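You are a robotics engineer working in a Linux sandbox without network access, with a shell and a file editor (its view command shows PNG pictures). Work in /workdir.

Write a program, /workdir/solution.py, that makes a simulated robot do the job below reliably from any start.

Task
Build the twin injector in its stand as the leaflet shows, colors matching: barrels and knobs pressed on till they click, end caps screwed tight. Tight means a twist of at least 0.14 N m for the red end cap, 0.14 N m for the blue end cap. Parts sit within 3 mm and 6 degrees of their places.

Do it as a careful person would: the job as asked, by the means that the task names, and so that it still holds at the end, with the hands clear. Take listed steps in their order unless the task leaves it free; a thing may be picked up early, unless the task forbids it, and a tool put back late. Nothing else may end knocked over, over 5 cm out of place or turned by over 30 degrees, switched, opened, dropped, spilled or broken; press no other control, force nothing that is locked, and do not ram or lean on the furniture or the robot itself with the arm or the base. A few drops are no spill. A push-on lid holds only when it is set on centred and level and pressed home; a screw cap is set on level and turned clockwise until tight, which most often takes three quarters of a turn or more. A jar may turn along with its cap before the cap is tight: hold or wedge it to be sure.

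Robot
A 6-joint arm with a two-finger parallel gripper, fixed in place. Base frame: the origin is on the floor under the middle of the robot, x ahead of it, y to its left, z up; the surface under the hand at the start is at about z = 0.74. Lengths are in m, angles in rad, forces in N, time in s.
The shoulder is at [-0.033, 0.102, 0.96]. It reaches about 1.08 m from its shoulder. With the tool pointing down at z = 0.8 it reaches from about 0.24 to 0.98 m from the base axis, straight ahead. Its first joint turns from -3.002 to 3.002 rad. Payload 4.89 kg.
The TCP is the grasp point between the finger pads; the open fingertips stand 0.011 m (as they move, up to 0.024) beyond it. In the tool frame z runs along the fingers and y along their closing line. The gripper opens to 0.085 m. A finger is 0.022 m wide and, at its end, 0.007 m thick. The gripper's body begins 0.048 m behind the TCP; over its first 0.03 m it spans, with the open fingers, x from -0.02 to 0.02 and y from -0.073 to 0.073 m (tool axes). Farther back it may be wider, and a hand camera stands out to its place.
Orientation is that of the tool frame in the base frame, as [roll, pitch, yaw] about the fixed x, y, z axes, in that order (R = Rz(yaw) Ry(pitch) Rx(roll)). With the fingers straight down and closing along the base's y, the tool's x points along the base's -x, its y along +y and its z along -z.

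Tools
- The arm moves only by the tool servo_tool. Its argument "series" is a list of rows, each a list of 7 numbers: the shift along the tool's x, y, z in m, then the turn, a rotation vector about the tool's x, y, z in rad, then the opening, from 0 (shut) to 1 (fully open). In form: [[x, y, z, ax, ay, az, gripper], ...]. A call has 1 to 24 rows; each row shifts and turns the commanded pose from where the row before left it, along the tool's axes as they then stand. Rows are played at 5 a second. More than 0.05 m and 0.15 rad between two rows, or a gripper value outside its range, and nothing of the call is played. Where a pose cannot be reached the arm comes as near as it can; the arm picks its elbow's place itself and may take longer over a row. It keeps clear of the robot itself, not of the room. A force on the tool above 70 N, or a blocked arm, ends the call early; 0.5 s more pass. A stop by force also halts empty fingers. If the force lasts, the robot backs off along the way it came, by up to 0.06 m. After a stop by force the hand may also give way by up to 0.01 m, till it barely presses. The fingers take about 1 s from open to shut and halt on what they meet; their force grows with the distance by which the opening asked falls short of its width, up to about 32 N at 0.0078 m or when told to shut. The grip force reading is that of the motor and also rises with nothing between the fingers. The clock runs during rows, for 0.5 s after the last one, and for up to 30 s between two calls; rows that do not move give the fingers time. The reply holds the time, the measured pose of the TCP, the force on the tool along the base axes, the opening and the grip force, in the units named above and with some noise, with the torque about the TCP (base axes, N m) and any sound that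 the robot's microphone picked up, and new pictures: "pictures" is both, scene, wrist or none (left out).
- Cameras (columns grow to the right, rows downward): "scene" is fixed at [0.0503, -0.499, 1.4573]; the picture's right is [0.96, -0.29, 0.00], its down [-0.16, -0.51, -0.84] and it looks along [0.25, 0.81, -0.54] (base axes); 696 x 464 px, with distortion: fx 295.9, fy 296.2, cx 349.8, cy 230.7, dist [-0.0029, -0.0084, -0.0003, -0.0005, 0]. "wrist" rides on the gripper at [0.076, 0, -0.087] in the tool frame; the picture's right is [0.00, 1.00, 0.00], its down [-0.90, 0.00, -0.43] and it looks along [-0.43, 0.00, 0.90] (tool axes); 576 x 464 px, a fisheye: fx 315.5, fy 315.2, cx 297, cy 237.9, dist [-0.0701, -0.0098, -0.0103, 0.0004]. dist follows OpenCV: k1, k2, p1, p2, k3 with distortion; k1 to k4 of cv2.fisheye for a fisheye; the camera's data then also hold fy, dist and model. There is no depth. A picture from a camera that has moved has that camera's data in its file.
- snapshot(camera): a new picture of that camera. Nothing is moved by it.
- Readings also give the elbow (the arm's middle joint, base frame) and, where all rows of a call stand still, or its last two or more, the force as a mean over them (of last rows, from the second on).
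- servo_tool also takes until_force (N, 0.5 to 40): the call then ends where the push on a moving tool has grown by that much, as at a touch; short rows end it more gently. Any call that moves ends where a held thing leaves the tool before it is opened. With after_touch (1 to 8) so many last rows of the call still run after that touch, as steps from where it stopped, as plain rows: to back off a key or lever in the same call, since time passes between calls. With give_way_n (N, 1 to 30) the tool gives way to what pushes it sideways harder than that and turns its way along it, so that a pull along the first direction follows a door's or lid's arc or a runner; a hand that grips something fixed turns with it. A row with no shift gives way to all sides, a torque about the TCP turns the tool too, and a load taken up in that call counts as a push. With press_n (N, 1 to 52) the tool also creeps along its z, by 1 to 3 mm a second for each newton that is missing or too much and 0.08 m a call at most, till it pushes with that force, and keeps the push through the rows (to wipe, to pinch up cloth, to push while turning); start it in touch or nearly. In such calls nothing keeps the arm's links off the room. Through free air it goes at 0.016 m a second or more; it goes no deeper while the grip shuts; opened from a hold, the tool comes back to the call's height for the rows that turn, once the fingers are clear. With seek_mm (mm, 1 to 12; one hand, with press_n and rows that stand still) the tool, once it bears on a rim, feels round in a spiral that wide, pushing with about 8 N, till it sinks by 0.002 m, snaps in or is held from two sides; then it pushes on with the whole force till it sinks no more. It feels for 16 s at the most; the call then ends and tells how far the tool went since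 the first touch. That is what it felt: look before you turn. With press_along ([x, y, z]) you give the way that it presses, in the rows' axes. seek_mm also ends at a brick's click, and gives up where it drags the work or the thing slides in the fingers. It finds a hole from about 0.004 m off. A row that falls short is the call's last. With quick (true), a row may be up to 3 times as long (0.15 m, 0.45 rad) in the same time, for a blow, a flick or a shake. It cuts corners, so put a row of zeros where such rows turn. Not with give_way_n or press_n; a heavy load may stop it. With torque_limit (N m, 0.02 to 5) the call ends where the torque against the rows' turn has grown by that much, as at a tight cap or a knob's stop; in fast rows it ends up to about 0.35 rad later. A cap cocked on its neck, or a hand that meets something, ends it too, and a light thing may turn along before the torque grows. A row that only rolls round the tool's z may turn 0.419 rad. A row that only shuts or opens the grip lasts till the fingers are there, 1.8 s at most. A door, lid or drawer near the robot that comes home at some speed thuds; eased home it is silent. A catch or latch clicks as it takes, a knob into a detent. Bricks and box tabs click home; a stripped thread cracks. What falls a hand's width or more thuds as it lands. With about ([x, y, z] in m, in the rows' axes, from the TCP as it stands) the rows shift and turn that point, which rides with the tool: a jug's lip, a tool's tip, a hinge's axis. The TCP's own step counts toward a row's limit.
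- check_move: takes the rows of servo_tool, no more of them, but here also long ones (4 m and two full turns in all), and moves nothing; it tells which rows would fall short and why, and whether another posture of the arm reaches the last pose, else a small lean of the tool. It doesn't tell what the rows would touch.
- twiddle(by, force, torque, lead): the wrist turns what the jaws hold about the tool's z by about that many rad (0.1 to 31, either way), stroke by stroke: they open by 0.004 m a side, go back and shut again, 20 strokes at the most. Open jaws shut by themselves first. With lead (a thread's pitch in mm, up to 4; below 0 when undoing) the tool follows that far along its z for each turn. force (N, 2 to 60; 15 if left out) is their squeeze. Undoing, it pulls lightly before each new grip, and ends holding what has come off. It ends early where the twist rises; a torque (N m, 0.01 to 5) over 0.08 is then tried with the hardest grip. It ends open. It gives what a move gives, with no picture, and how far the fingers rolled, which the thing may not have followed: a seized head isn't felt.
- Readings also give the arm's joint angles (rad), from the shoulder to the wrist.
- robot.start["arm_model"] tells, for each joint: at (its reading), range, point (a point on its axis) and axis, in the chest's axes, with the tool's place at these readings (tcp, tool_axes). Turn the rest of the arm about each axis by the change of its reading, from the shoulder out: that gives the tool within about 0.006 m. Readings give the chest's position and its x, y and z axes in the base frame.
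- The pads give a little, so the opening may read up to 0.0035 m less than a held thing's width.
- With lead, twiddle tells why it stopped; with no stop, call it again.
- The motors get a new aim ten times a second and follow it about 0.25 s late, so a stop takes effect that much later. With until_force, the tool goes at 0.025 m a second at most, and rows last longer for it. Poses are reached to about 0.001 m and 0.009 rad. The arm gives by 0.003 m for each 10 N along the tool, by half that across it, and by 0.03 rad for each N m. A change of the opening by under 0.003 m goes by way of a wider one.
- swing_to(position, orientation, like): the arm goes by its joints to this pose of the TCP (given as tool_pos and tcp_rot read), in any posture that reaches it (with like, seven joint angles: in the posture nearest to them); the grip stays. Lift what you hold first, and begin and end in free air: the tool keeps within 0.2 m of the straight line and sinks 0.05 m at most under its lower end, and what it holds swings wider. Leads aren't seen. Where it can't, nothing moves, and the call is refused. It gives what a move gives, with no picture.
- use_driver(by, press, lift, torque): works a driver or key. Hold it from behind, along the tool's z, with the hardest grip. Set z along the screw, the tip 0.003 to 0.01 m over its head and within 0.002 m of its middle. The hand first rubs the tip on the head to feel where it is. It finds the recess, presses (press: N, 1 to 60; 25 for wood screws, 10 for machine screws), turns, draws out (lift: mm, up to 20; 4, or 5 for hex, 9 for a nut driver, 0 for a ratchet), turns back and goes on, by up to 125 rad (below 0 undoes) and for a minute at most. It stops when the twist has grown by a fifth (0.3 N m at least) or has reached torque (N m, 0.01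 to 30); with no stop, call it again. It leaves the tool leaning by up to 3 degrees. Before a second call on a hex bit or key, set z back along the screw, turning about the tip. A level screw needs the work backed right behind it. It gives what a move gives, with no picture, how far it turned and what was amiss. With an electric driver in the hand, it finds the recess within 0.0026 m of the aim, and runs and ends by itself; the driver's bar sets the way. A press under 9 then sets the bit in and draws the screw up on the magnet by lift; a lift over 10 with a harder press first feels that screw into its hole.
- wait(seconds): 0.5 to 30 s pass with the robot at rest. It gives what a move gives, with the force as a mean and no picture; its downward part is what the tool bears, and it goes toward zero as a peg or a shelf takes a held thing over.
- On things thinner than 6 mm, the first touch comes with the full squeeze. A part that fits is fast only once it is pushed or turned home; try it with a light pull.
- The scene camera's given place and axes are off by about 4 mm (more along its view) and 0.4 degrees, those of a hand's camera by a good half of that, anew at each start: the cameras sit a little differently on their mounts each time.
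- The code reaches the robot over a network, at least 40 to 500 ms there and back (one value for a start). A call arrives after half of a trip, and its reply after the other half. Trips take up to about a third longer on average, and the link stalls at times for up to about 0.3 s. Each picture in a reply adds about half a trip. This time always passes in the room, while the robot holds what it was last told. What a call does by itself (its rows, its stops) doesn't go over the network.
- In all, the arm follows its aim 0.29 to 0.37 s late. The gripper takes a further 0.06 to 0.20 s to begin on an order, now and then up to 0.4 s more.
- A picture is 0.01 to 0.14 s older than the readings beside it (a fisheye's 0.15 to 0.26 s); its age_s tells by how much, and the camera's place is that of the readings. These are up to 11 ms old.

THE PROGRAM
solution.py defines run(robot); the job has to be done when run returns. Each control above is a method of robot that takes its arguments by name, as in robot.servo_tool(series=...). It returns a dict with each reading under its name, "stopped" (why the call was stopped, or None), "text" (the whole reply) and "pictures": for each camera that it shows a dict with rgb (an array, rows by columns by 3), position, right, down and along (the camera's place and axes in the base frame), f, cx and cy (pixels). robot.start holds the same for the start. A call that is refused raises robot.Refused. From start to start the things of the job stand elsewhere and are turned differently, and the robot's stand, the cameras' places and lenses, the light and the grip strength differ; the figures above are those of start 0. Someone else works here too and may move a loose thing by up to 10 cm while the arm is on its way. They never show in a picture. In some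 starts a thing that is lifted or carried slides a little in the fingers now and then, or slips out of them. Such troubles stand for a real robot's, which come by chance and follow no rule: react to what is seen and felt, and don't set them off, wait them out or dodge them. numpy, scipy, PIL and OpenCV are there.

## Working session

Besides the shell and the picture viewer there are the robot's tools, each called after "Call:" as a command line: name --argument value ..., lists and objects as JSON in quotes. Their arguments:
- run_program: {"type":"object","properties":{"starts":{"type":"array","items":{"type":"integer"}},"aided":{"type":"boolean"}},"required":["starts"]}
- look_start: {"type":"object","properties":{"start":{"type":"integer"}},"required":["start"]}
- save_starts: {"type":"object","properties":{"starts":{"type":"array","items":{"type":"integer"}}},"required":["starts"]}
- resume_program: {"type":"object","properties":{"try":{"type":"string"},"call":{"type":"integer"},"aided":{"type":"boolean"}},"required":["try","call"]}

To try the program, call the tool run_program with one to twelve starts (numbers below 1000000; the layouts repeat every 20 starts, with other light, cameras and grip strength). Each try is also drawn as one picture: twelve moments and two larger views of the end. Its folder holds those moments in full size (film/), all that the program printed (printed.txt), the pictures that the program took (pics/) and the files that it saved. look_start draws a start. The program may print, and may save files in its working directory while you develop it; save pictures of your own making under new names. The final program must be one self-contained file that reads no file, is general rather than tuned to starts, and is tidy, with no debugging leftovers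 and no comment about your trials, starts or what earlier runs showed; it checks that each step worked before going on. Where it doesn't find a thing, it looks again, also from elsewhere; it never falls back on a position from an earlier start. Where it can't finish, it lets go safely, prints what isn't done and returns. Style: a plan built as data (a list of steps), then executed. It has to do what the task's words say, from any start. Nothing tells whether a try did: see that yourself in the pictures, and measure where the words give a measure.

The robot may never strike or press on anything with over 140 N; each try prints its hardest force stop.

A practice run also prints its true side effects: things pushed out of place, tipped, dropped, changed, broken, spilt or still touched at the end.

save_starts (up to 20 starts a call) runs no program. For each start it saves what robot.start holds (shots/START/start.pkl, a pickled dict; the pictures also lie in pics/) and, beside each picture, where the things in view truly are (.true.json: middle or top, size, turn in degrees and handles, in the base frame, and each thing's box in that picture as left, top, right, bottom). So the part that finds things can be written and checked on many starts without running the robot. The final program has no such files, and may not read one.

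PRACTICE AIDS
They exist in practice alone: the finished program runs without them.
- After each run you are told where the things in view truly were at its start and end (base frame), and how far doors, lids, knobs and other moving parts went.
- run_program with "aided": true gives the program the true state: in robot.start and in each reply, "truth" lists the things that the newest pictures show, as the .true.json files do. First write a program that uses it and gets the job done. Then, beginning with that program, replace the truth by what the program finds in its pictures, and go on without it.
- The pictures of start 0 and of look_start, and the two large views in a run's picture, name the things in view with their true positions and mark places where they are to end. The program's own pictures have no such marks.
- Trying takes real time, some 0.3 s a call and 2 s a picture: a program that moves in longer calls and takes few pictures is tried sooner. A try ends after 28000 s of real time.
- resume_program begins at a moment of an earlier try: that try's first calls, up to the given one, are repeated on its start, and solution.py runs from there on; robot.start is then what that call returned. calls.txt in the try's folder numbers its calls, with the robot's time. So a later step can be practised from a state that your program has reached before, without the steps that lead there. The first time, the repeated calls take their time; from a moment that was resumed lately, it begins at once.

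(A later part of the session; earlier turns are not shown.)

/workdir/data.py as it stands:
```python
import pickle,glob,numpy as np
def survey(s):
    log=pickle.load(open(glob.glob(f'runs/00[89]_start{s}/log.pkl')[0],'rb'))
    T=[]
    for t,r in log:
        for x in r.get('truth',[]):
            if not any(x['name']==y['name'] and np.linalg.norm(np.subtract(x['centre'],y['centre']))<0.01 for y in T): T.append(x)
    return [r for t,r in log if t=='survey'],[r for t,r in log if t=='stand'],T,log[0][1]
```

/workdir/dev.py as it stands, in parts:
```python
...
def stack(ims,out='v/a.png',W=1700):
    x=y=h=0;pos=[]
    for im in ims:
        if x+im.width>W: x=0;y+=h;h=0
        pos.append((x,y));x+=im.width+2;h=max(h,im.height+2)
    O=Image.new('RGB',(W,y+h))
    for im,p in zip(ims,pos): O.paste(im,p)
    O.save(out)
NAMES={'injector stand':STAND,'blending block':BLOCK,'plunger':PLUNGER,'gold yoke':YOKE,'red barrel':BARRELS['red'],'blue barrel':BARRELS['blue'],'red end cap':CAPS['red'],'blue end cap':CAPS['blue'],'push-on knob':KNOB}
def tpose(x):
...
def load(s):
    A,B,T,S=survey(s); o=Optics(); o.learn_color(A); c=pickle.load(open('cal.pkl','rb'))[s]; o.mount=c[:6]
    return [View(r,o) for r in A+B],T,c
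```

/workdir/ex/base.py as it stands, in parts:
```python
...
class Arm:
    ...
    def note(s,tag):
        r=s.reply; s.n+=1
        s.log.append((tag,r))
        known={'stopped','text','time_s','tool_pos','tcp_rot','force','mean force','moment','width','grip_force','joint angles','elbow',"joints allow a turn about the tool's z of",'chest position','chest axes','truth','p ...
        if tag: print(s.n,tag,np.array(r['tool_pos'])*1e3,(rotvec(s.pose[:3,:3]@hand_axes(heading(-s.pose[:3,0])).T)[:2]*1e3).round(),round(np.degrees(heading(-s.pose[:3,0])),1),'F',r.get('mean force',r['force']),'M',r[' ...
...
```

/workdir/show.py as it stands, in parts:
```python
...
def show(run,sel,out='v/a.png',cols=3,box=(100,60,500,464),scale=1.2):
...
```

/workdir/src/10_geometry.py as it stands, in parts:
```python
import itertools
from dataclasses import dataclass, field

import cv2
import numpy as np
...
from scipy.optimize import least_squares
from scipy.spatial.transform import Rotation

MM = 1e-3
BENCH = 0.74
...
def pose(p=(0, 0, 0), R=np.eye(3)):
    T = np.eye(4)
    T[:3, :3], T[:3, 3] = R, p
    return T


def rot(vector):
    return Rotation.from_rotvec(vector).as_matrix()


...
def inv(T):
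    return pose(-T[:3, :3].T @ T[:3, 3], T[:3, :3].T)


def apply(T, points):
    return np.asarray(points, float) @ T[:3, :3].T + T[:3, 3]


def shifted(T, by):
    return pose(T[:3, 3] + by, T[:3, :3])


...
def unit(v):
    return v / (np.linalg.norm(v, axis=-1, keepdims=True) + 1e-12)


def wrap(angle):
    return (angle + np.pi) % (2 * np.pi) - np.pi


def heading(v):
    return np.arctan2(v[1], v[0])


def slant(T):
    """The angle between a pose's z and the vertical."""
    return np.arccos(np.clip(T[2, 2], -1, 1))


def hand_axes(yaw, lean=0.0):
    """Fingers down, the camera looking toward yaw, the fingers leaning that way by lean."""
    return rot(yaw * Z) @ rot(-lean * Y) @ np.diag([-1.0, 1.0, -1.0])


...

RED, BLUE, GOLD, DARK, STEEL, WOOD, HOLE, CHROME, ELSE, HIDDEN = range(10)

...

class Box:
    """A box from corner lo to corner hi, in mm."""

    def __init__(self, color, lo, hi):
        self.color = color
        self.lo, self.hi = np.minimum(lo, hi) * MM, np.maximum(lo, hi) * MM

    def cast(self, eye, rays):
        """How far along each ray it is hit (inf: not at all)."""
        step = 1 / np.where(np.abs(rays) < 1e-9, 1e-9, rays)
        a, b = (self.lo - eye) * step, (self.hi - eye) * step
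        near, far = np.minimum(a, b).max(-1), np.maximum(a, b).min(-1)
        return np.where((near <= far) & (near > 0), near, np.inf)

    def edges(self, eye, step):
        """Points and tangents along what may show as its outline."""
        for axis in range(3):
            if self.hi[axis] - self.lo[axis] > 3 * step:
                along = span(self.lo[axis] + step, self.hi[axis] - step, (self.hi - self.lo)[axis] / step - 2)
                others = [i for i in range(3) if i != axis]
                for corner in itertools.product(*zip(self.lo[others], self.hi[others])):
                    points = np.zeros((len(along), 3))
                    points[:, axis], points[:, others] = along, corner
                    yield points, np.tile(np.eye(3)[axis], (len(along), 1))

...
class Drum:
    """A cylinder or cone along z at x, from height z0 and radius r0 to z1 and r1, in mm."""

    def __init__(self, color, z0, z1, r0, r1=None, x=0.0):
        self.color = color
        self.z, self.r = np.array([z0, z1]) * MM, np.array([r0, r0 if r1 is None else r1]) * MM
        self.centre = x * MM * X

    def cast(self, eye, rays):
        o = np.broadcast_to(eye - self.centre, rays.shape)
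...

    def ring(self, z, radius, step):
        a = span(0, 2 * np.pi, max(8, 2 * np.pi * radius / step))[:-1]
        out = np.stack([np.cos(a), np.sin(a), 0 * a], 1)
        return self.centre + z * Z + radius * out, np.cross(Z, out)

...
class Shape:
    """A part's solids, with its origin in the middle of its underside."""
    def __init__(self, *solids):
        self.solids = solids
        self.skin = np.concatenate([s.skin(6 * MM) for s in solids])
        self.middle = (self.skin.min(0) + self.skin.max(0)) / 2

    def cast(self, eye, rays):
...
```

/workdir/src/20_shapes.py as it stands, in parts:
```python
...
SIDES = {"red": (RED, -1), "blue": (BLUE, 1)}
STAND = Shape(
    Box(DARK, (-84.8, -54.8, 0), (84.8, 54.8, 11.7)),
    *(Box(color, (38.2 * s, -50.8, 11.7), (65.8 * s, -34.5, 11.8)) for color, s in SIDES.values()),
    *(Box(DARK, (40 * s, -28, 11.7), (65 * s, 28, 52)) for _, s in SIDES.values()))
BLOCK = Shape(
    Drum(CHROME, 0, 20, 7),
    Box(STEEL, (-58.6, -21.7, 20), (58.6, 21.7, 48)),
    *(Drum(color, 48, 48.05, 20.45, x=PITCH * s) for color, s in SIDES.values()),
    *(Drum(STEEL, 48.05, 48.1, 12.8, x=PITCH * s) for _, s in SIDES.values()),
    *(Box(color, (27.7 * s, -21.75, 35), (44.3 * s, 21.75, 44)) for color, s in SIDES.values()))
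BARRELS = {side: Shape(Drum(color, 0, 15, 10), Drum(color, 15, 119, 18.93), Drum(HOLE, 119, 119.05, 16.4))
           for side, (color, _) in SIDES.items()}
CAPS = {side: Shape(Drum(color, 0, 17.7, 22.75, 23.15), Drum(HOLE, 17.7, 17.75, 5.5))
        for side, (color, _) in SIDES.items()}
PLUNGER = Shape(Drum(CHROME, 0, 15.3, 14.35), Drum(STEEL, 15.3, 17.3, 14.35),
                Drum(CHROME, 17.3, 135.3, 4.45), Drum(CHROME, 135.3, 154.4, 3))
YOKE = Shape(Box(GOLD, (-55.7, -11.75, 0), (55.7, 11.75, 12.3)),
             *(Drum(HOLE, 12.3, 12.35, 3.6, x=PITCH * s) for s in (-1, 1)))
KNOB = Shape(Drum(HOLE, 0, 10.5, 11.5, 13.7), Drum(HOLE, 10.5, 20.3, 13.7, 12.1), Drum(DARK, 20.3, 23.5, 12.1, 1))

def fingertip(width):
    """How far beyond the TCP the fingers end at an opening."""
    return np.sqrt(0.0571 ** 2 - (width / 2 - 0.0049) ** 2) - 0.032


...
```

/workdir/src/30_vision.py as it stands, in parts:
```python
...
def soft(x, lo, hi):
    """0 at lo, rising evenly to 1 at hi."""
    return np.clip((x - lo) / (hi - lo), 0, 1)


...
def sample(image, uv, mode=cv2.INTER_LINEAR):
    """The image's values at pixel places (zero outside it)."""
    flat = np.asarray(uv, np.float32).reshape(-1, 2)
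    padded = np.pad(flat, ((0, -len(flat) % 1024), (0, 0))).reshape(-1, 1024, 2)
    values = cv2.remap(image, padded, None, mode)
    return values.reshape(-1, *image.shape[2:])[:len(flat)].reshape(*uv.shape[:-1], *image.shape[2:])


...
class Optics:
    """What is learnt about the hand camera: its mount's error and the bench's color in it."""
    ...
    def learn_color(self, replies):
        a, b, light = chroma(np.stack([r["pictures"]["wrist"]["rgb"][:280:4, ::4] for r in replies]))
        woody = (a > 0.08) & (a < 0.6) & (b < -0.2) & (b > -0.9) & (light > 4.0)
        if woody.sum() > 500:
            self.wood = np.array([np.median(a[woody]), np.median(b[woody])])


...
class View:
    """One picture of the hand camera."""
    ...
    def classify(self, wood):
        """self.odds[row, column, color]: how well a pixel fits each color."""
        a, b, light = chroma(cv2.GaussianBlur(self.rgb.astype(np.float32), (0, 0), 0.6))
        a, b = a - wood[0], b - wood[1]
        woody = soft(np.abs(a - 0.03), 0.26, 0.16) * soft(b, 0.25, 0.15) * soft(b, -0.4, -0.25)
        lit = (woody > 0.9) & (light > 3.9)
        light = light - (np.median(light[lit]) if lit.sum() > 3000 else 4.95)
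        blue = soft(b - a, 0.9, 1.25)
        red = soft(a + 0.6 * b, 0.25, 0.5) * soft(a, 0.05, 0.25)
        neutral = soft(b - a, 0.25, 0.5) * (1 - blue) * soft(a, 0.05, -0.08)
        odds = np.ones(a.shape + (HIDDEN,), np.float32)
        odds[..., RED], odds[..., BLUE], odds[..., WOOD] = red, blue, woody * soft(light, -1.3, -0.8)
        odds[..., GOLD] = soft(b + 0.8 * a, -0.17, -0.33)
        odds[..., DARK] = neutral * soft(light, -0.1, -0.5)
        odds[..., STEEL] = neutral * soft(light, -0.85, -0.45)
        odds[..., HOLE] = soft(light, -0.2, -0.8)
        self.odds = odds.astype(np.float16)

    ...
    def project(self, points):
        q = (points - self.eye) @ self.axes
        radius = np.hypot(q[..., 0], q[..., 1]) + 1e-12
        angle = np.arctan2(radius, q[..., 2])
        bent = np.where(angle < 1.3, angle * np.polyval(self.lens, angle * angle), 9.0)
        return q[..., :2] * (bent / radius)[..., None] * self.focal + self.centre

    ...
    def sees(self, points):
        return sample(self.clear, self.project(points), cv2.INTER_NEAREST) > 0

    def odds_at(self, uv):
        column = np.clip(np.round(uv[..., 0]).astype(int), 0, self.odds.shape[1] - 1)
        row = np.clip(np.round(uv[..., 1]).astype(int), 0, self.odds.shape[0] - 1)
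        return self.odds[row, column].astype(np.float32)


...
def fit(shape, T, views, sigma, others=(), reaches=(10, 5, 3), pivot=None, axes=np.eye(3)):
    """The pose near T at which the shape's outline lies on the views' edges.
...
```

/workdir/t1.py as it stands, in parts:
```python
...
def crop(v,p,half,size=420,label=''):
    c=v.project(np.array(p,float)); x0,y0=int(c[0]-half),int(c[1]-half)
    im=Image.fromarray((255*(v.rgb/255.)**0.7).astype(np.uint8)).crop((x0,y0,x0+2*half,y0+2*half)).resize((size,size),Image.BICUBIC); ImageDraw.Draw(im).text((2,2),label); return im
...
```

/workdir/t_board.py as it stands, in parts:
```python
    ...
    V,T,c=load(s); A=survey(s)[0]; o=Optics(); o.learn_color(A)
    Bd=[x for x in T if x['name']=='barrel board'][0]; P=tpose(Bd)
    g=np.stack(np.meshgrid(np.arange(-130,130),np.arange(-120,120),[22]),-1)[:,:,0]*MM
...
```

View /workdir/v/a.png

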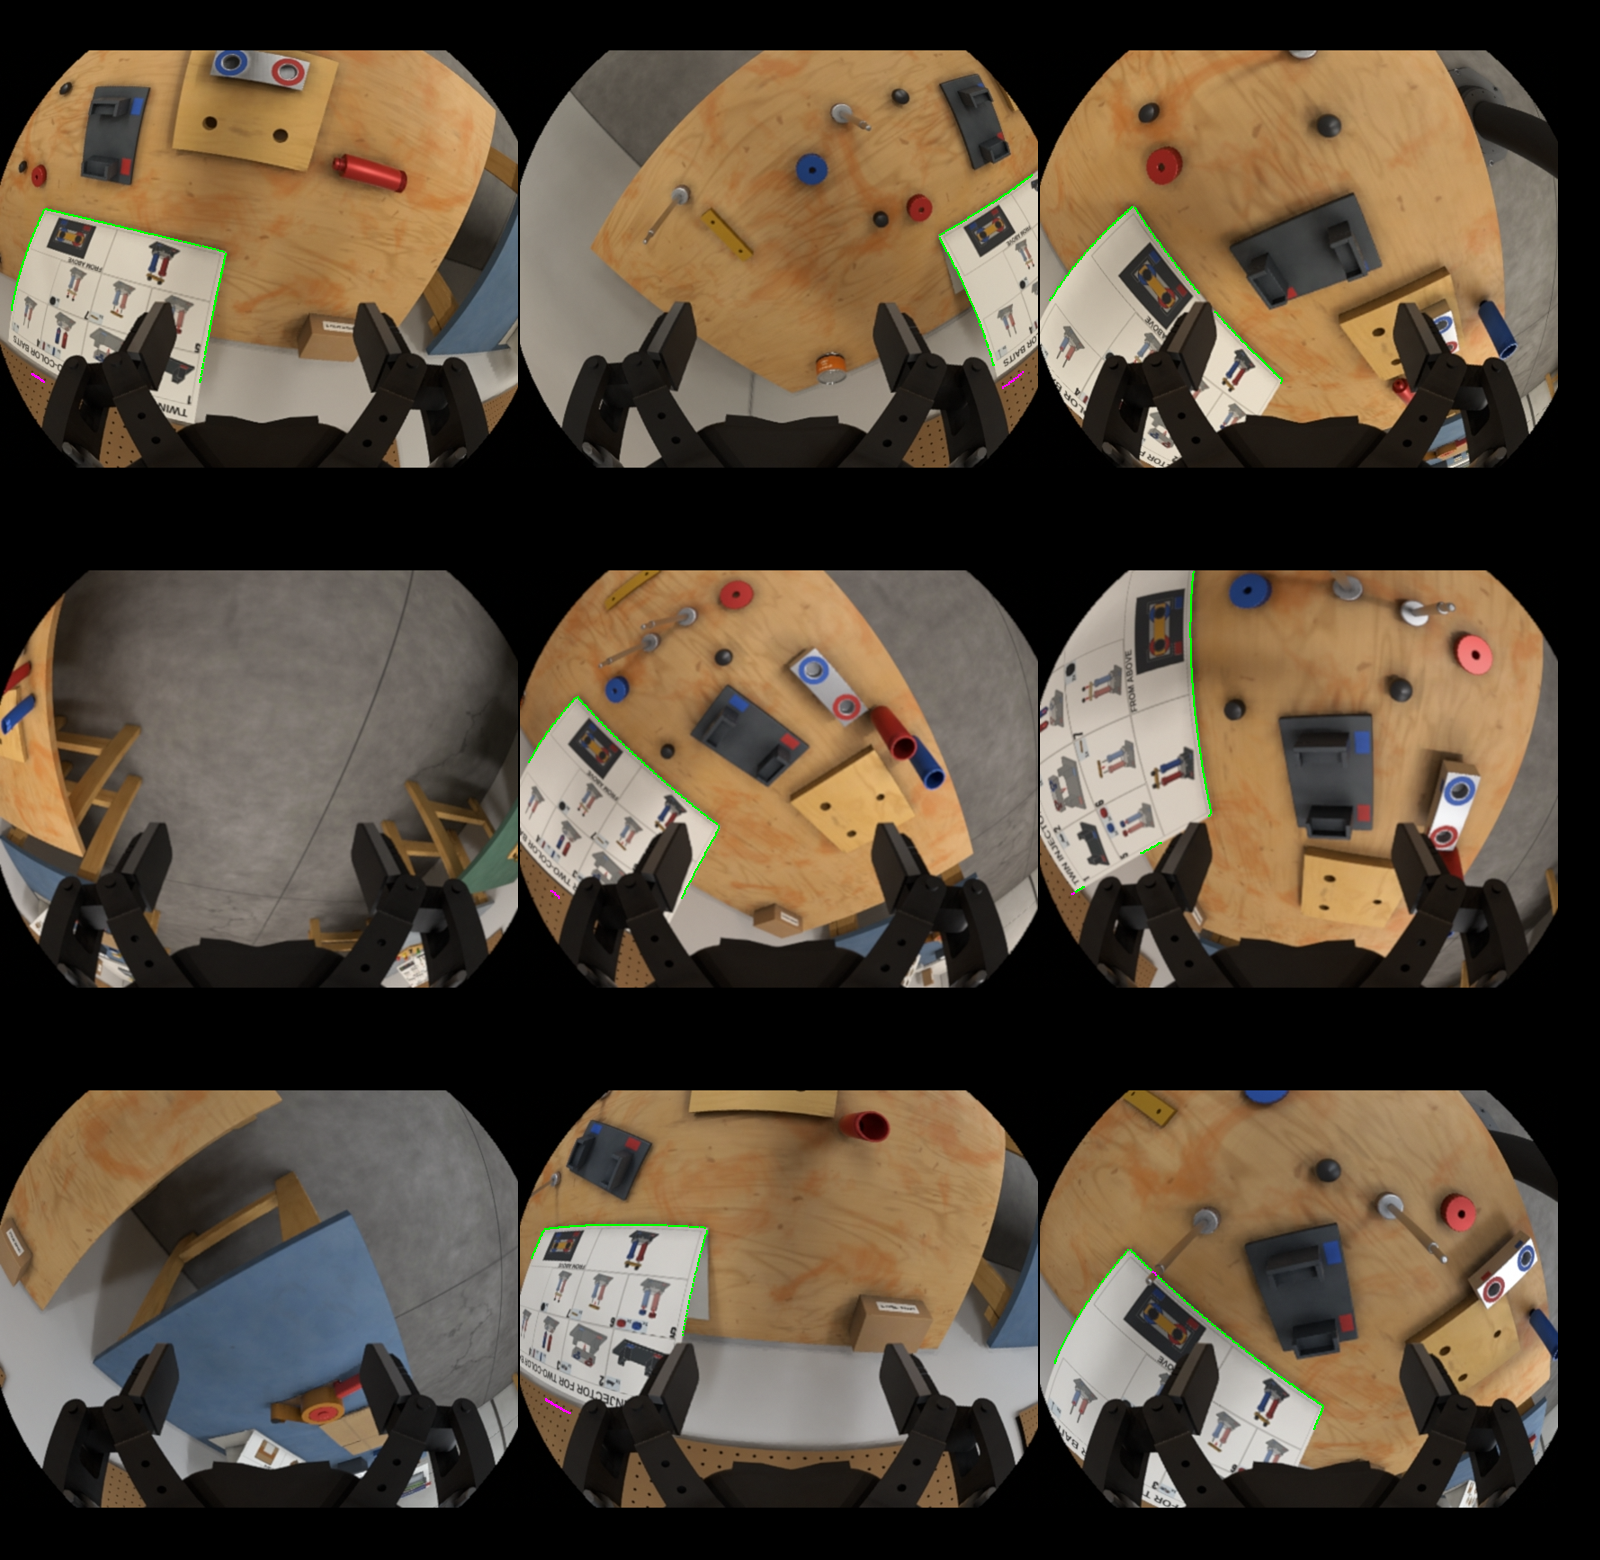

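```bash
cd /workdir && cp -r src src_old && python3 - <<'E'
import re
g=open('src/10_geometry.py').read()
g=g.replace("RED, BLUE, GOLD, DARK, STEEL, WOOD, HOLE, CHROME, ELSE, HIDDEN = range(10)","RED, BLUE, GOLD, DARK, STEEL, WOOD, PINE, HOLE, CHROME, ELSE = range(10)\nFAR = 50 * MM")
g=g.replace('''    def edges(self, eye, step):
        """Points and tangents along what may show as its outline."""''','''    def distance(self, points):
        return outside(np.maximum(self.lo - points, points - self.hi))

    def edges(self, eye, step):
        """Points and tangents along what may show as its outline."""''')
g=g.replace('''    def ring(self, z, radius, step):''','''    def distance(self, points):
        x, y, z = (points - self.centre).T
        return outside(np.stack([np.hypot(x, y) - np.interp(z, self.z, self.r),
                                 np.maximum(self.z[0] - z, z - self.z[1])], 1))

    def ring(self, z, radius, step):''')
g=g.replace('''class Box:''','''def outside(excess):
    """The distance from a solid (below zero within it), given how far points stand out along its axes."""
    return np.linalg.norm(np.maximum(excess, 0), axis=-1) + np.minimum(excess.max(-1), 0)


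class Box:''')
g=g.replace('''        self.middle = (self.skin.min(0) + self.skin.max(0)) / 2
''','''        self.lo, self.hi = self.skin.min(0), self.skin.max(0)
        self.middle = (self.lo + self.hi) / 2
        self.corners = self.skin[ConvexHull(self.skin).vertices]

    def distance(self, points):
        return np.min([s.distance(points) for s in self.solids], 0)

    def gap(self, T, points):
        """How near points come to the shape at pose T, FAR at the most."""
        local = apply(inv(T), points)
        local = local[(np.maximum(self.lo - local, local - self.hi) < FAR).all(1)]
        return self.distance(local).min(initial=FAR)

    def lowest(self, T):
        return apply(T, self.corners)[:, 2].min()

    def highest(self, T):
        return apply(T, self.corners)[:, 2].max()
''')
g=g.replace("from scipy.spatial.transform","from scipy.spatial import ConvexHull, cKDTree\nfrom scipy.spatial.transform")
g=g.replace("import itertools\nfrom dataclasses import dataclass, field\n","import itertools\nfrom dataclasses import dataclass, field\nfrom functools import lru_cache\n")
g=g.replace('''def hand_axes(''','''def raising(up):
    """The shortest turn that brings a direction to the vertical."""
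    axis = np.cross(up, Z)
    return rot(np.arccos(np.clip(unit(np.array(up))[2], -1, 1)) * (unit(axis) if np.linalg.norm(axis) > 1e-9 else Y))


def hand_axes(''')
open('src/10_geometry.py','w').write(g)
v=open('src/30_vision.py').read()
v=v.replace("odds = np.ones(a.shape + (HIDDEN,), np.float32)","odds = np.ones(a.shape + (ELSE + 1,), np.float32)")
v=v.replace("        odds[..., DARK] =","        odds[..., PINE] = woody * soft(a + b, 0.0, -0.07)\n        odds[..., DARK] =")
open('src/30_vision.py','w').write(v)
s=open('src/20_shapes.py').read()
s=s.replace('''

def fingertip''','''
BOARD = Shape(Box(PINE, (-100, -90, 0), (100, 90, 22)),
              Drum(HOLE, 22, 22.05, 8, y=-50), *(Drum(HOLE, 22, 22.05, 10.5, x=50 * s, y=45) for s in (-1, 1)))

LEAFLET = Shape(Box(STEEL, (-210, 0, 0), (210, 4, 300)))


def fingertip''',1)
open('src/20_shapes.py','w').write(s)
g=open('src/10_geometry.py').read()
g=g.replace("r1=None, x=0.0):","r1=None, x=0.0, y=0.0):").replace("self.centre = x * MM * X","self.centre = np.array([x, y, 0]) * MM").replace("along z at x, from","along z at (x, y), from")
open('src/10_geometry.py','w').write(g)
E
cat > src/25_kinds.py <<'E'


@dataclass(frozen=True)
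class Grip:
    """The fingers pinch a part across an axis, at a point of it, and reach so far past that point."""
    point: tuple
    width: float
    depth: float
    across: int = 1


@dataclass(eq=False)
class Kind:
    """rests: for each way that it can lie, its axis that points up and how many lifts that is from upright."""
    name: str
    shape: Shape
    rests: list
    grips: list = ()
    round: bool = False
    count: int = 1


def tipped(degrees, toward=X):
    return np.cos(np.radians(degrees)) * Z + np.sin(np.radians(degrees)) * toward


ROUND_RESTS = [(Z, 0), (X, 1), (-Z, 2)]
BAR_RESTS = [(Z, 0), (X, 1), (-X, 1), (Y, 2), (-Y, 2), (-Z, 2)]

KINDS = {kind.name: kind for kind in [
    Kind("leaflet", LEAFLET, [(tipped(30, -Y), 0)]),
    Kind("stand", STAND, [(Z, 0)]),
    Kind("board", BOARD, [(Z, 0)]),
    Kind("block", BLOCK, BAR_RESTS + [(tipped(21 * s), 0) for s in (-1, 1)] + [(tipped(54 * s, Y), 2) for s in (-1, 1)],
         [Grip((x, 0, 34), 43.4, 16) for x in (0, -14, 14, -36, 36)] + [Grip((x, 0, 34), 28, 14, 2) for x in (-36, 36)]),
    *(Kind(f"{side} barrel", BARRELS[side], ROUND_RESTS, [Grip((0, 0, z), 38, 14) for z in (91, 75, 55)], True)
      for side in SIDES),
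    *(Kind(f"{side} cap", CAPS[side], ROUND_RESTS, [Grip((0, 0, 11), 46.3, 6)], True) for side in SIDES),
    Kind("yoke", YOKE, [rest for rest in BAR_RESTS if rest[0][0] >= 0 and rest[0][1] >= 0],
         [Grip((x, 0, 8), 23.5, 4.5) for x in (0, -14, 14, -36, 36)] + [Grip((36, 0, 6), 12.3, 6, 2)]),
    Kind("plunger", PLUNGER, [(Z, 0), (tipped(94.7), 1)], [Grip((0, 0, z), 8.9, 14) for z in (124, 90, 50)], True, 2),
    Kind("knob", KNOB, ROUND_RESTS, [Grip((0, 0, 10.5), 27.3, 7.5)], True, 2)]}
E
cat > src/40_search.py <<'E'


# ---------------------------------------------------------------- finding things

CELL, LAYER, LAYERS = 4 * MM, 8 * MM, 20


@dataclass(eq=False)
class Thing:
    kind: Kind
    pose: np.ndarray

    @property
    def shape(self):
        return self.kind.shape

    @property
    def middle(self):
        return apply(self.pose, self.shape.middle)

    @property
    def skin(self):
        return apply(self.pose, self.shape.skin)


def resting(shape, up):
    """The pose at which a shape lies on z = 0 with that axis up and its middle over the origin."""
    T = pose(R=raising(up))
    return shifted(T, -np.r_[apply(T, shape.middle)[:2], shape.lowest(T)])


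@lru_cache(maxsize=None)
def template(kind, rest):
    """A resting pose, and the spots round it where each color should (weight over 0) or should not show."""
    T = resting(kind.shape, kind.rests[rest][0])
    corners = apply(T, kind.shape.corners)
    size = np.ptp(corners, axis=0).max()
    rim, step = 10 * MM + size / 20, max(CELL, size / 45)
    ticks = [np.arange(lo - rim, hi + rim, step) for lo, hi in zip(corners.min(0)[:2], corners.max(0)[:2])]
    heights = np.arange(0.5, min(LAYERS, corners[:, 2].max() / LAYER + 0.8)) * LAYER
    spots = np.stack(np.meshgrid(*ticks, heights), -1).reshape(-1, 3)
    local = apply(inv(T), spots)
    near = kind.shape.distance(local) < 1.5 * rim
    spots, local = spots[near], local[near]
    rays = [-Z @ T[:3, :3]] + [-tipped(28, rot(a * Z)[:, 0]) @ T[:3, :3] for a in np.arange(6) * np.pi / 3]
    seen = np.stack([kind.shape.cast(local - ray, np.tile(ray, (len(local), 1)))[1] for ray in rays], 1)
    seen[seen == ELSE] = WOOD
    shares = {color: (seen == color).mean(1) for color in range(CHROME)}
    colors = [c for c in shares if (shares[c] > 0.5).sum() > 2 and (c != WOOD or not shares[PINE].any())]
    random, cues = np.random.default_rng(0), []
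    for color in colors:
        for sign, chosen in ((1, shares[color] >= 0.7 * shares[color].max()), (-1, shares[color] < 0.1)):
            picks = random.permutation(np.flatnonzero(chosen))[:40]
            cues += [(*spots[i], color, sign / len(picks) / len(colors)) for i in picks]
    cues = np.array(cues)
    main = max((c for c in colors if c != WOOD), key=lambda c: shares[c].sum())
    strong = spots[shares[main] >= 0.8 * shares[main].max()]
    anchor = strong[np.linalg.norm(strong - strong.mean(0), axis=1).argmin()]
    cues[:, :2] -= anchor[:2]
    return shifted(T, -anchor * [1, 1, 0]), cues, main, int(anchor[2] / LAYER)


class Volume:
    """How well the views agree on each color, cell by cell over the bench."""

    def __init__(self, views, centre, radius):
        ticks = np.arange(-radius, radius, CELL)
        self.grid = np.stack(np.meshgrid(centre[0] + ticks, centre[1] + ticks, [BENCH]), -1)[:, :, 0].astype(np.float32)
        self.bare = self.agreed(views, self.grid)[..., WOOD] > 0.6
        labels, _ = ndimage.label(ndimage.binary_opening(self.bare, iterations=3))
        self.bench = np.zeros(self.bare.shape, np.uint8)
        if labels.any():
            largest = labels == np.bincount(labels[labels > 0]).argmax()
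            cv2.fillConvexPoly(self.bench, cv2.convexHull(np.argwhere(largest)[:, ::-1].astype(np.int32)), 1)
        wide = ndimage.binary_dilation(self.bench, iterations=12)
        self.odds = np.zeros((CHROME, LAYERS + 3) + self.bare.shape, np.uint8)
        for layer in range(LAYERS):
            self.odds[:, layer, wide] = 255 * self.agreed(views, self.grid[wide] + (layer + 0.5) * LAYER * Z).T

    @staticmethod
    def agreed(views, points):
        total, weights = np.zeros(points.shape[:-1] + (CHROME,), np.float32), np.full(points.shape[:-1], 0.3)
        for view in views:
            distance = np.linalg.norm(points - view.eye, axis=-1)
            near = distance < 0.75
            if near.any():
                uv = view.project(points[near])
                weight = sample(view.clear, uv, cv2.INTER_NEAREST) / distance[near] ** 2
                total[near] += view.odds_at(uv)[:, :CHROME] * weight[:, None]
                weights[near] += weight
        return total / weights[..., None]

    def covered(self, things, margin):
        """The cells under the things."""
        mask = np.zeros(self.bare.shape, np.uint8)
        for thing in things:
            corners = (apply(thing.pose, thing.shape.corners) - self.grid[0, 0])[:, :2] / CELL
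            cv2.fillConvexPoly(mask, cv2.convexHull(np.round(corners).astype(np.int32)), 1)
        return ndimage.distance_transform_edt(mask == 0) * CELL <= margin if things else mask > 0

    def proposals(self, kind, rest, cells, floor, most):
        """The best scores and poses for a thing that rests so many layers over these cells."""
        T, cues, main, layer = template(kind, rest)
        stride = 1 + int(np.ptp(cues[:, :2]) / 0.12)
        rows, columns = np.nonzero((cells & (self.odds[main, layer + floor] > 90))[::stride, ::stride])
        rows, columns = rows * stride, columns * stride
        plain = kind.round and abs(kind.rests[rest][0][2]) == 1
        yaws = np.zeros(1) if plain else np.radians(np.arange(0, 360, 8))
        scores = np.zeros((len(rows), len(yaws)))
        for k, yaw in enumerate(yaws):
            dx, dy = np.round(cues[:, :3] @ rot(yaw * Z)[:2].T / CELL).astype(int).T
            start = np.ravel_multi_index((cues[:, 3].astype(int), (cues[:, 2] / LAYER).astype(int) + floor, 0, 0),
                                         self.odds.shape)
            index = (start + dy * self.bare.shape[1] + dx) + (rows * self.bare.shape[1] + columns)[:, None]
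            scores[:, k] = self.odds.take(index, mode="clip") @ cues[:, 4].astype(np.float32) / 255
        found = []
        while len(found) < most and scores.max(initial=0) > 0.15:
            i, k = np.unravel_index(scores.argmax(), scores.shape)
            place = self.grid[rows[i], columns[i]] + floor * LAYER * Z
            found.append((scores[i, k], pose(place, rot(yaws[k] * Z)) @ T))
            scores[np.ix_(np.hypot(rows - rows[i], columns - columns[i]) < 5 * stride,
                          np.abs(wrap(yaws - yaws[k])) < 1.0)] = 0
        return found


ON_BENCH = np.array([6 * MM, 6 * MM, 0.2 * MM, 0.001, 0.001, 0.1])
ANYHOW = np.array([4 * MM, 4 * MM, 3 * MM, 0.06, 0.06, 0.06])


def views_of(shape, T, views, most=5):
    """The nearest views that show some of the shape."""
    corners = apply(T, shape.corners)
    showing = [view for view in views if view.sees(corners).mean() > 0.3]
    return sorted(showing, key=lambda view: np.linalg.norm(view.eye - corners.mean(0)))[:most]


def blockers(things, T):
    return [(t.shape, t.pose) for t in things if np.linalg.norm(t.middle - T[:3, 3]) < 0.3]


def locate(kind, T, views, things):
    """A fit near T: as it would lie on the bench, unless the views show it leaning or raised."""
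    views, others = views_of(kind.shape, T, views), blockers(things, T)
    flat = fit(kind.shape, T, views, ON_BENCH, others)
    if len(views) < 2:
        return flat
    free = fit(kind.shape, flat.pose, views, ANYHOW, others)
    return free if free.support > flat.support + 0.08 and kind.shape.lowest(free.pose) > BENCH - 4 * MM else flat


def overlaps(shape, T, things):
    skin = apply(T, shape.skin[::1 + len(shape.skin) // 300])
    return any((t.shape.distance(apply(inv(t.pose), skin)) < 2 * MM).mean() > 0.25 for t in things)


def search(kind, wanted, volume, views, known):
    """Up to so many things of a kind that the views show besides the known ones."""
    cells = (volume.bench > 0) & ~volume.covered([t for t in known if t.kind.name == "leaflet"], 0)
    raised = volume.covered([t for t in known if t.kind.name == "board"], 0)
    guesses = [guess for rest in range(len(kind.rests)) for floor, where in ((0, cells), (3, raised))
               for guess in volume.proposals(kind, rest, where, floor, 8)]
    guesses = sorted((g for g in guesses if not overlaps(kind.shape, g[1], known)), key=lambda g: -g[0])
    fits = [(score, locate(kind, T, views, known)) for score, T in guesses[:2 + 3 * wanted]]
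    found = []
    for score, result in sorted(fits, key=lambda f: -f[0] - f[1].support):
        note(kind, score, result)
        if len(found) < wanted and result.support > 0.25 and not overlaps(kind.shape, result.pose, known + found):
            found.append(Thing(kind, result.pose))
    return found
E
cat > t_det.py <<'E'
from dev import *
import dev
TN={'leaflet':'leaflet','stand':'injector stand','board':'barrel board','block':'blending block','red barrel':'red barrel','blue barrel':'blue barrel','red cap':'red end cap','blue cap':'blue end cap','yoke':'gold yoke','plunger':'plunger','knob':'push-on knob'}
notes=[]
dev.note=lambda k,s,r: notes.append((k,s,r))
for s in map(int,sys.argv[1:]):
    V,T,c=load(s); V=V[:10]; t0=time.time()
    vol=Volume(V,(0.55,0.05),0.85); t1=time.time(); known=[]; out=[]
    for k in KINDS.values():
        notes.clear(); F=search(k,k.count,vol,V,known); known+=F
        tr=[x for x in T if x['name']==TN[k.name]]
        d=lambda P:min(np.linalg.norm((apply(P,k.shape.middle)-x['centre'])[:2]) for x in tr)*1e3
        lim=25 if k.name=='leaflet' else 5
        good=[(sc,r) for _,sc,r in notes if any(r.pose is f.pose for f in F)]
        bad=[(sc,r) for _,sc,r in notes if d(r.pose)>lim+5 and not overlaps(k.shape,r.pose,F)]
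        flag='' if len(F)==k.count and all(d(f.pose)<lim for f in F) else '!!!'
        for f in F:
            if k.name in('stand','board','block','leaflet'):
                e=np.degrees(wrap(heading(f.pose[:3,0])-np.radians(tr[0]['yaw'])))
                if abs(e)>3: flag+=f' YAW{e:.0f}'
            if k.name!='leaflet' and abs(np.degrees(slant(f.pose))-min(tr,key=lambda x:np.linalg.norm(f.middle-x['centre']))['tilt'])>3: flag+=f' TILT{np.degrees(slant(f.pose)):.0f}'
        out.append(k.name.replace(' ','')[:7]+flag+' '+'/'.join(f'{sc*100:.0f},{r.support*100:.0f}' for sc,r in good)+(f'({bad[0][0]*100:.0f},{bad[0][1].support*100:.0f})' if bad else ''))
    print(s,f'{t1-t0:.0f}s {time.time()-t1:.0f}s',' | '.join(out),flush=True)
E
export OMP_NUM_THREADS=1 OPENBLAS_NUM_THREADS=1; python3 t_det.py 7 4
```

```text
7 7s 28s leaflet 78,89(61,22) | stand 76,81 | board 55,79 | block!!! (57,14) | redbarr 62,87 | bluebar TILT178 71,70(50,11) | redcap TILT180 83,97(47,23) | bluecap TILT180 81,90 | yoke TILT180 82,97 | plunger!!! TILT95 63,93/61,32(66,23) | knob TILT180 TILT178 72,91/67,95
4 5s 26s leaflet 72,90(61,12) | stand 81,88 | board 67,88 | block 51,53 | redbarr TILT180 68,92(52,23) | bluebar TILT180 70,77(46,14) | redcap TILT180 89,95 | bluecap TILT180 86,78 | yoke TILT180 86,94 | plunger!!! TILT95 51,87/59,34(61,21) | knob TILT178 TILT179 64,97/64,97
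```

```bash
cd /workdir && python3 - <<'E'
s=open('src/40_search.py').read()
a=s.index('def overlaps(')
s=s[:a]+'''def overlaps(shape, T, things):
    core = apply(T, 0.2 * shape.middle + 0.8 * shape.skin[::1 + len(shape.skin) // 300])
    return any((t.shape.distance(apply(inv(t.pose), core)) < 0).mean() > 0.2 for t in things)


def search(kind, wanted, volume, views, known):
    """Up to so many things of a kind that the views show besides the known ones."""
    cells = (volume.bench > 0) & ~volume.covered([t for t in known if t.kind.name == "leaflet"], 0)
    raised = volume.covered([t for t in known if t.kind.name == "board"], 0)
    guesses = [(score + (0.2 if lifts == 0 else 0), T) for rest, (_, lifts) in enumerate(kind.rests)
               for floor, where in ((0, cells), (3, raised)) for score, T in volume.proposals(kind, rest, where, floor, 8)]
    guesses.sort(key=lambda guess: -guess[0])
    found = []
    for _ in range(wanted + 4):
        guesses = [guess for guess in guesses if not overlaps(kind.shape, guess[1], known + found)]
        if len(found) == wanted or not guesses:
            break
        middles = np.array([apply(T, kind.shape.middle) for _, T in guesses])
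        rivals = [i for i, (score, _) in enumerate(guesses)
                  if score > guesses[0][0] - 0.25 and np.linalg.norm(middles[i] - middles[0]) < 0.07][:6]
        fits = [(guesses[i][0], locate(kind, guesses[i][1], views, known + found)) for i in rivals]
        for f in fits: note(kind, *f)
        _, best = max(fits, key=lambda f: f[0] + f[1].support)
        if best.support > 0.35 and not overlaps(kind.shape, best.pose, known + found):
            found.append(Thing(kind, best.pose))
        guesses = [guess for i, guess in enumerate(guesses) if i not in rivals]
    return found
'''
open('src/40_search.py','w').write(s)
E
export OMP_NUM_THREADS=1 OPENBLAS_NUM_THREADS=1; python3 t_det.py 0 1 2 3 4 5 6 7 8 9 > /tmp/a.txt & OMP_NUM_THREADS=1 OPENBLAS_NUM_THREADS=1 python3 t_det.py 10 11 12 13 14 15 16 17 18 19 >/tmp/b.txt; wait; cat /tmp/a.txt /tmp/b.txt
```

```text
0 7s 21s leaflet 92,96 | stand 90,79 | board 86,89 | block 74,58 | redbarr 75,84 | bluebar 84,62 | redcap 97,92 | bluecap 91,85 | yoke TILT180 87,87 | plunger 78,93/74,91 | knob TILT177 80,79/68,98
1 5s 22s leaflet 90,82 | stand 93,79 | board 86,85 | block 76,65 | redbarr TILT180 62,91 | bluebar 79,69 | redcap 99,95 | bluecap 90,81 | yoke TILT180 87,80 | plunger 80,90/68,90 | knob TILT180 TILT180 71,84/69,84
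2 5s 20s leaflet 93,93 | stand 101,91 | board 85,97 | block 76,64 | redbarr 73,86(53,33) | bluebar TILT179 75,84 | redcap 93,99 | bluecap 85,96 | yoke 83,91 | plunger 76,96/68,92 | knob TILT180 TILT180 74,90/44,95(48,20)
3 5s 24s leaflet 100,99 | stand 98,88 | board 88,89 | block 69,55 | redbarr 82,83 | bluebar 81,76 | redcap 97,97 | bluecap 90,90 | yoke 82,96 | plunger 90,96/81,96 | knob TILT180 TILT180 71,87/68,84
4 6s 27s leaflet 92,90 | stand 101,88 | board 87,88 | block 51,53 | redbarr 81,81 | bluebar 84,65 | redcap 98,96 | bluecap 99,81 | yoke TILT180 86,94 | plunger 71,87/64,90(65,34) | knob TILT178 TILT179 64,97/64,97
5 6s 21s leaflet 93,85 | stand 90,81 | board 85,93 | block 81,59 | redbarr TILT180 70,91 | bluebar 75,68 | redcap 96,96 | bluecap 100,82 | yoke TILT180 81,94 | plunger 78,90/76,93 | knob TILT180 TILT179 63,82/67,91
6 4s 20s leaflet 96,91 | stand 95,79 | board 64,80 | block 74,57(50,1) | redbarr 80,83 | bluebar 69,60 | redcap 100,88 | bluecap 92,75 | yoke TILT180 89,80 | plunger 80,89/78,90 | knob TILT180 TILT180 65,90/65,79
7 6s 17s leaflet 98,89 | stand 96,81 | board 75,79 | block 72,56 | redbarr 62,87(54,20) | bluebar 80,62 | redcap 93,97 | bluecap 92,93 | yoke TILT180 82,97 | plunger 83,93/80,90 | knob TILT180 TILT178 72,91/67,95
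8 7s 23s leaflet 93,91 | stand 106,87 | board 86,90 | block 82,58 | redbarr 83,82 | bluebar 80,70 | redcap 90,98 | bluecap 95,86 | yoke TILT180 86,95 | plunger 82,92/79,96 | knob TILT180 TILT180 76,94/71,90
9 7s 26s leaflet 90,93 | stand 83,84 | board 84,94 | block 77,58 | redbarr 84,80 | bluebar TILT180 80,79 | redcap 92,99 | bluecap 92,77 | yoke TILT180 87,84 | plunger 79,93/77,93 | knob TILT178 TILT178 66,94/64,97
10 6s 21s leaflet 90,95 | stand 99,84 | board 84,78 | block 72,60 | redbarr TILT180 74,86 | bluebar TILT179 77,74 | redcap 92,97 | bluecap 89,80 | yoke TILT180 83,97 | plunger 84,92/75,91(56,22) | knob TILT180 TILT180 68,88/67,84
11 6s 22s leaflet 92,87 | stand 104,91 | board 88,88 | block 80,62 | redbarr TILT180 74,92 | bluebar 81,71 | redcap 99,92 | bluecap 92,90 | yoke TILT180 88,85 | plunger 80,94/79,91 | knob TILT180 TILT180 75,84/72,85
12 5s 19s leaflet 88,96 | stand 96,81 | board 86,87 | block 68,61 | redbarr 83,79 | bluebar TILT180 74,77 | redcap 96,97 | bluecap 88,75 | yoke TILT178 77,85 | plunger 78,94/75,93 | knob TILT179 TILT179 65,91/64,92
13 4s 16s leaflet 96,93 | stand 103,89 | board 86,86 | block 87,69 | redbarr TILT180 74,91 | bluebar 76,67 | redcap 100,95 | bluecap 96,89 | yoke TILT180 90,94 | plunger 87,89/80,91 | knob TILT180 TILT179 67,86/62,92
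14 6s 25s leaflet 95,83 | stand 96,85 | board 90,79 | block 70,52 | redbarr TILT180 79,88 | bluebar 78,67 | redcap 100,96 | bluecap 94,79 | yoke TILT180 87,82 | plunger 81,89/78,93 | knob TILT180 TILT180 66,88/70,87
15 5s 18s leaflet 85,87(94,22) | stand 98,79 | board 87,84 | block 77,58 | redbarr 83,84 | bluebar 62,85(44,11) | redcap 90,97 | bluecap 85,83 | yoke TILT180 74,81 | plunger 82,93/72,89 | knob TILT180 81,80/72,91
16 5s 19s leaflet 91,93 | stand 75,85 | board 87,82 | block 66,44 | redbarr TILT180 75,96 | bluebar TILT180 78,75 | redcap 98,96 | bluecap 92,86 | yoke TILT180 90,93 | plunger 83,90/81,90 | knob TILT180 TILT178 72,87/67,92
17 6s 23s leaflet 92,80 | stand 93,75 | board 84,82 | block 80,57 | redbarr TILT180 70,85 | bluebar 80,64 | redcap 94,93 | bluecap 93,80 | yoke TILT180 78,93 | plunger 79,91/78,92 | knob TILT177 TILT180 71,95/65,88
18 6s 19s leaflet!!! 88,70 | stand 98,90 | board 88,95 | block 84,65 | redbarr 82,84 | bluebar 81,73 | redcap 94,98 | bluecap 93,90 | yoke TILT180 88,91 | plunger 87,93/81,95 | knob TILT180 TILT180 67,90/74,97
19 6s 26s leaflet 91,93 | stand 91,90 | board 83,87 | block 84,65 | redbarr 84,82 | bluebar 82,68 | redcap 93,99 | bluecap 86,80 | yoke 88,81 | plunger 76,94/68,90 | knob TILT180 TILT180 75,93/70,89
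```

```bash
cd /workdir && rm -f v/*.png && cat > t_close.py <<'E'
from dev import *
import os
ims=[]
def views(run,s):
    A=survey(s)[0];o=Optics();o.learn_color(A);c=pickle.load(open('cal.pkl','rb'))[s];o.mount=c[:6]
    L=pickle.load(open(f'runs/{run}/log.pkl','rb'))
    return [View(r,o) for t,r in L if r.get('pictures') and 'wrist' in r['pictures']]
for run,s,name,n in (('003_start14',14,'push-on knob',4),('017_start11',11,'push-on knob',4),('005_start15',15,'blue barrel',3),('009_start15',15,'blue barrel',1),('008_start7',7,'red barrel',2),('012_start11',11,'red barrel',2)):
    V=views(run,s); T=survey(s)[2]
    C=[]
    for x in T:
        if x['name']==name:
            c=np.array(x['centre']); C+=[(np.linalg.norm(v.eye-c),i,v,c) for i,v in enumerate(V) if v.sees(c[None])[0]]
    C.sort(key=lambda c:c[0])
    for d,i,v,c in C[:n]:
        u=v.project(c); h=int(315/d*(0.022 if 'knob' in name else 0.075))
        im=Image.fromarray((255*(v.rgb/255)**0.6).astype(np.uint8)).crop((int(u[0]-h),int(u[1]-h),int(u[0]+h),int(u[1]+h))).resize((400,400),Image.BICUBIC)
        ImageDraw.Draw(im).text((2,2),f'{run} {d:.2f} el {np.degrees(np.arcsin(unit(v.eye-c)[2])):.0f}'); ims.append(im)
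stack(ims,W=1620)
E
python3 t_close.py
```

```text
(no output)
```

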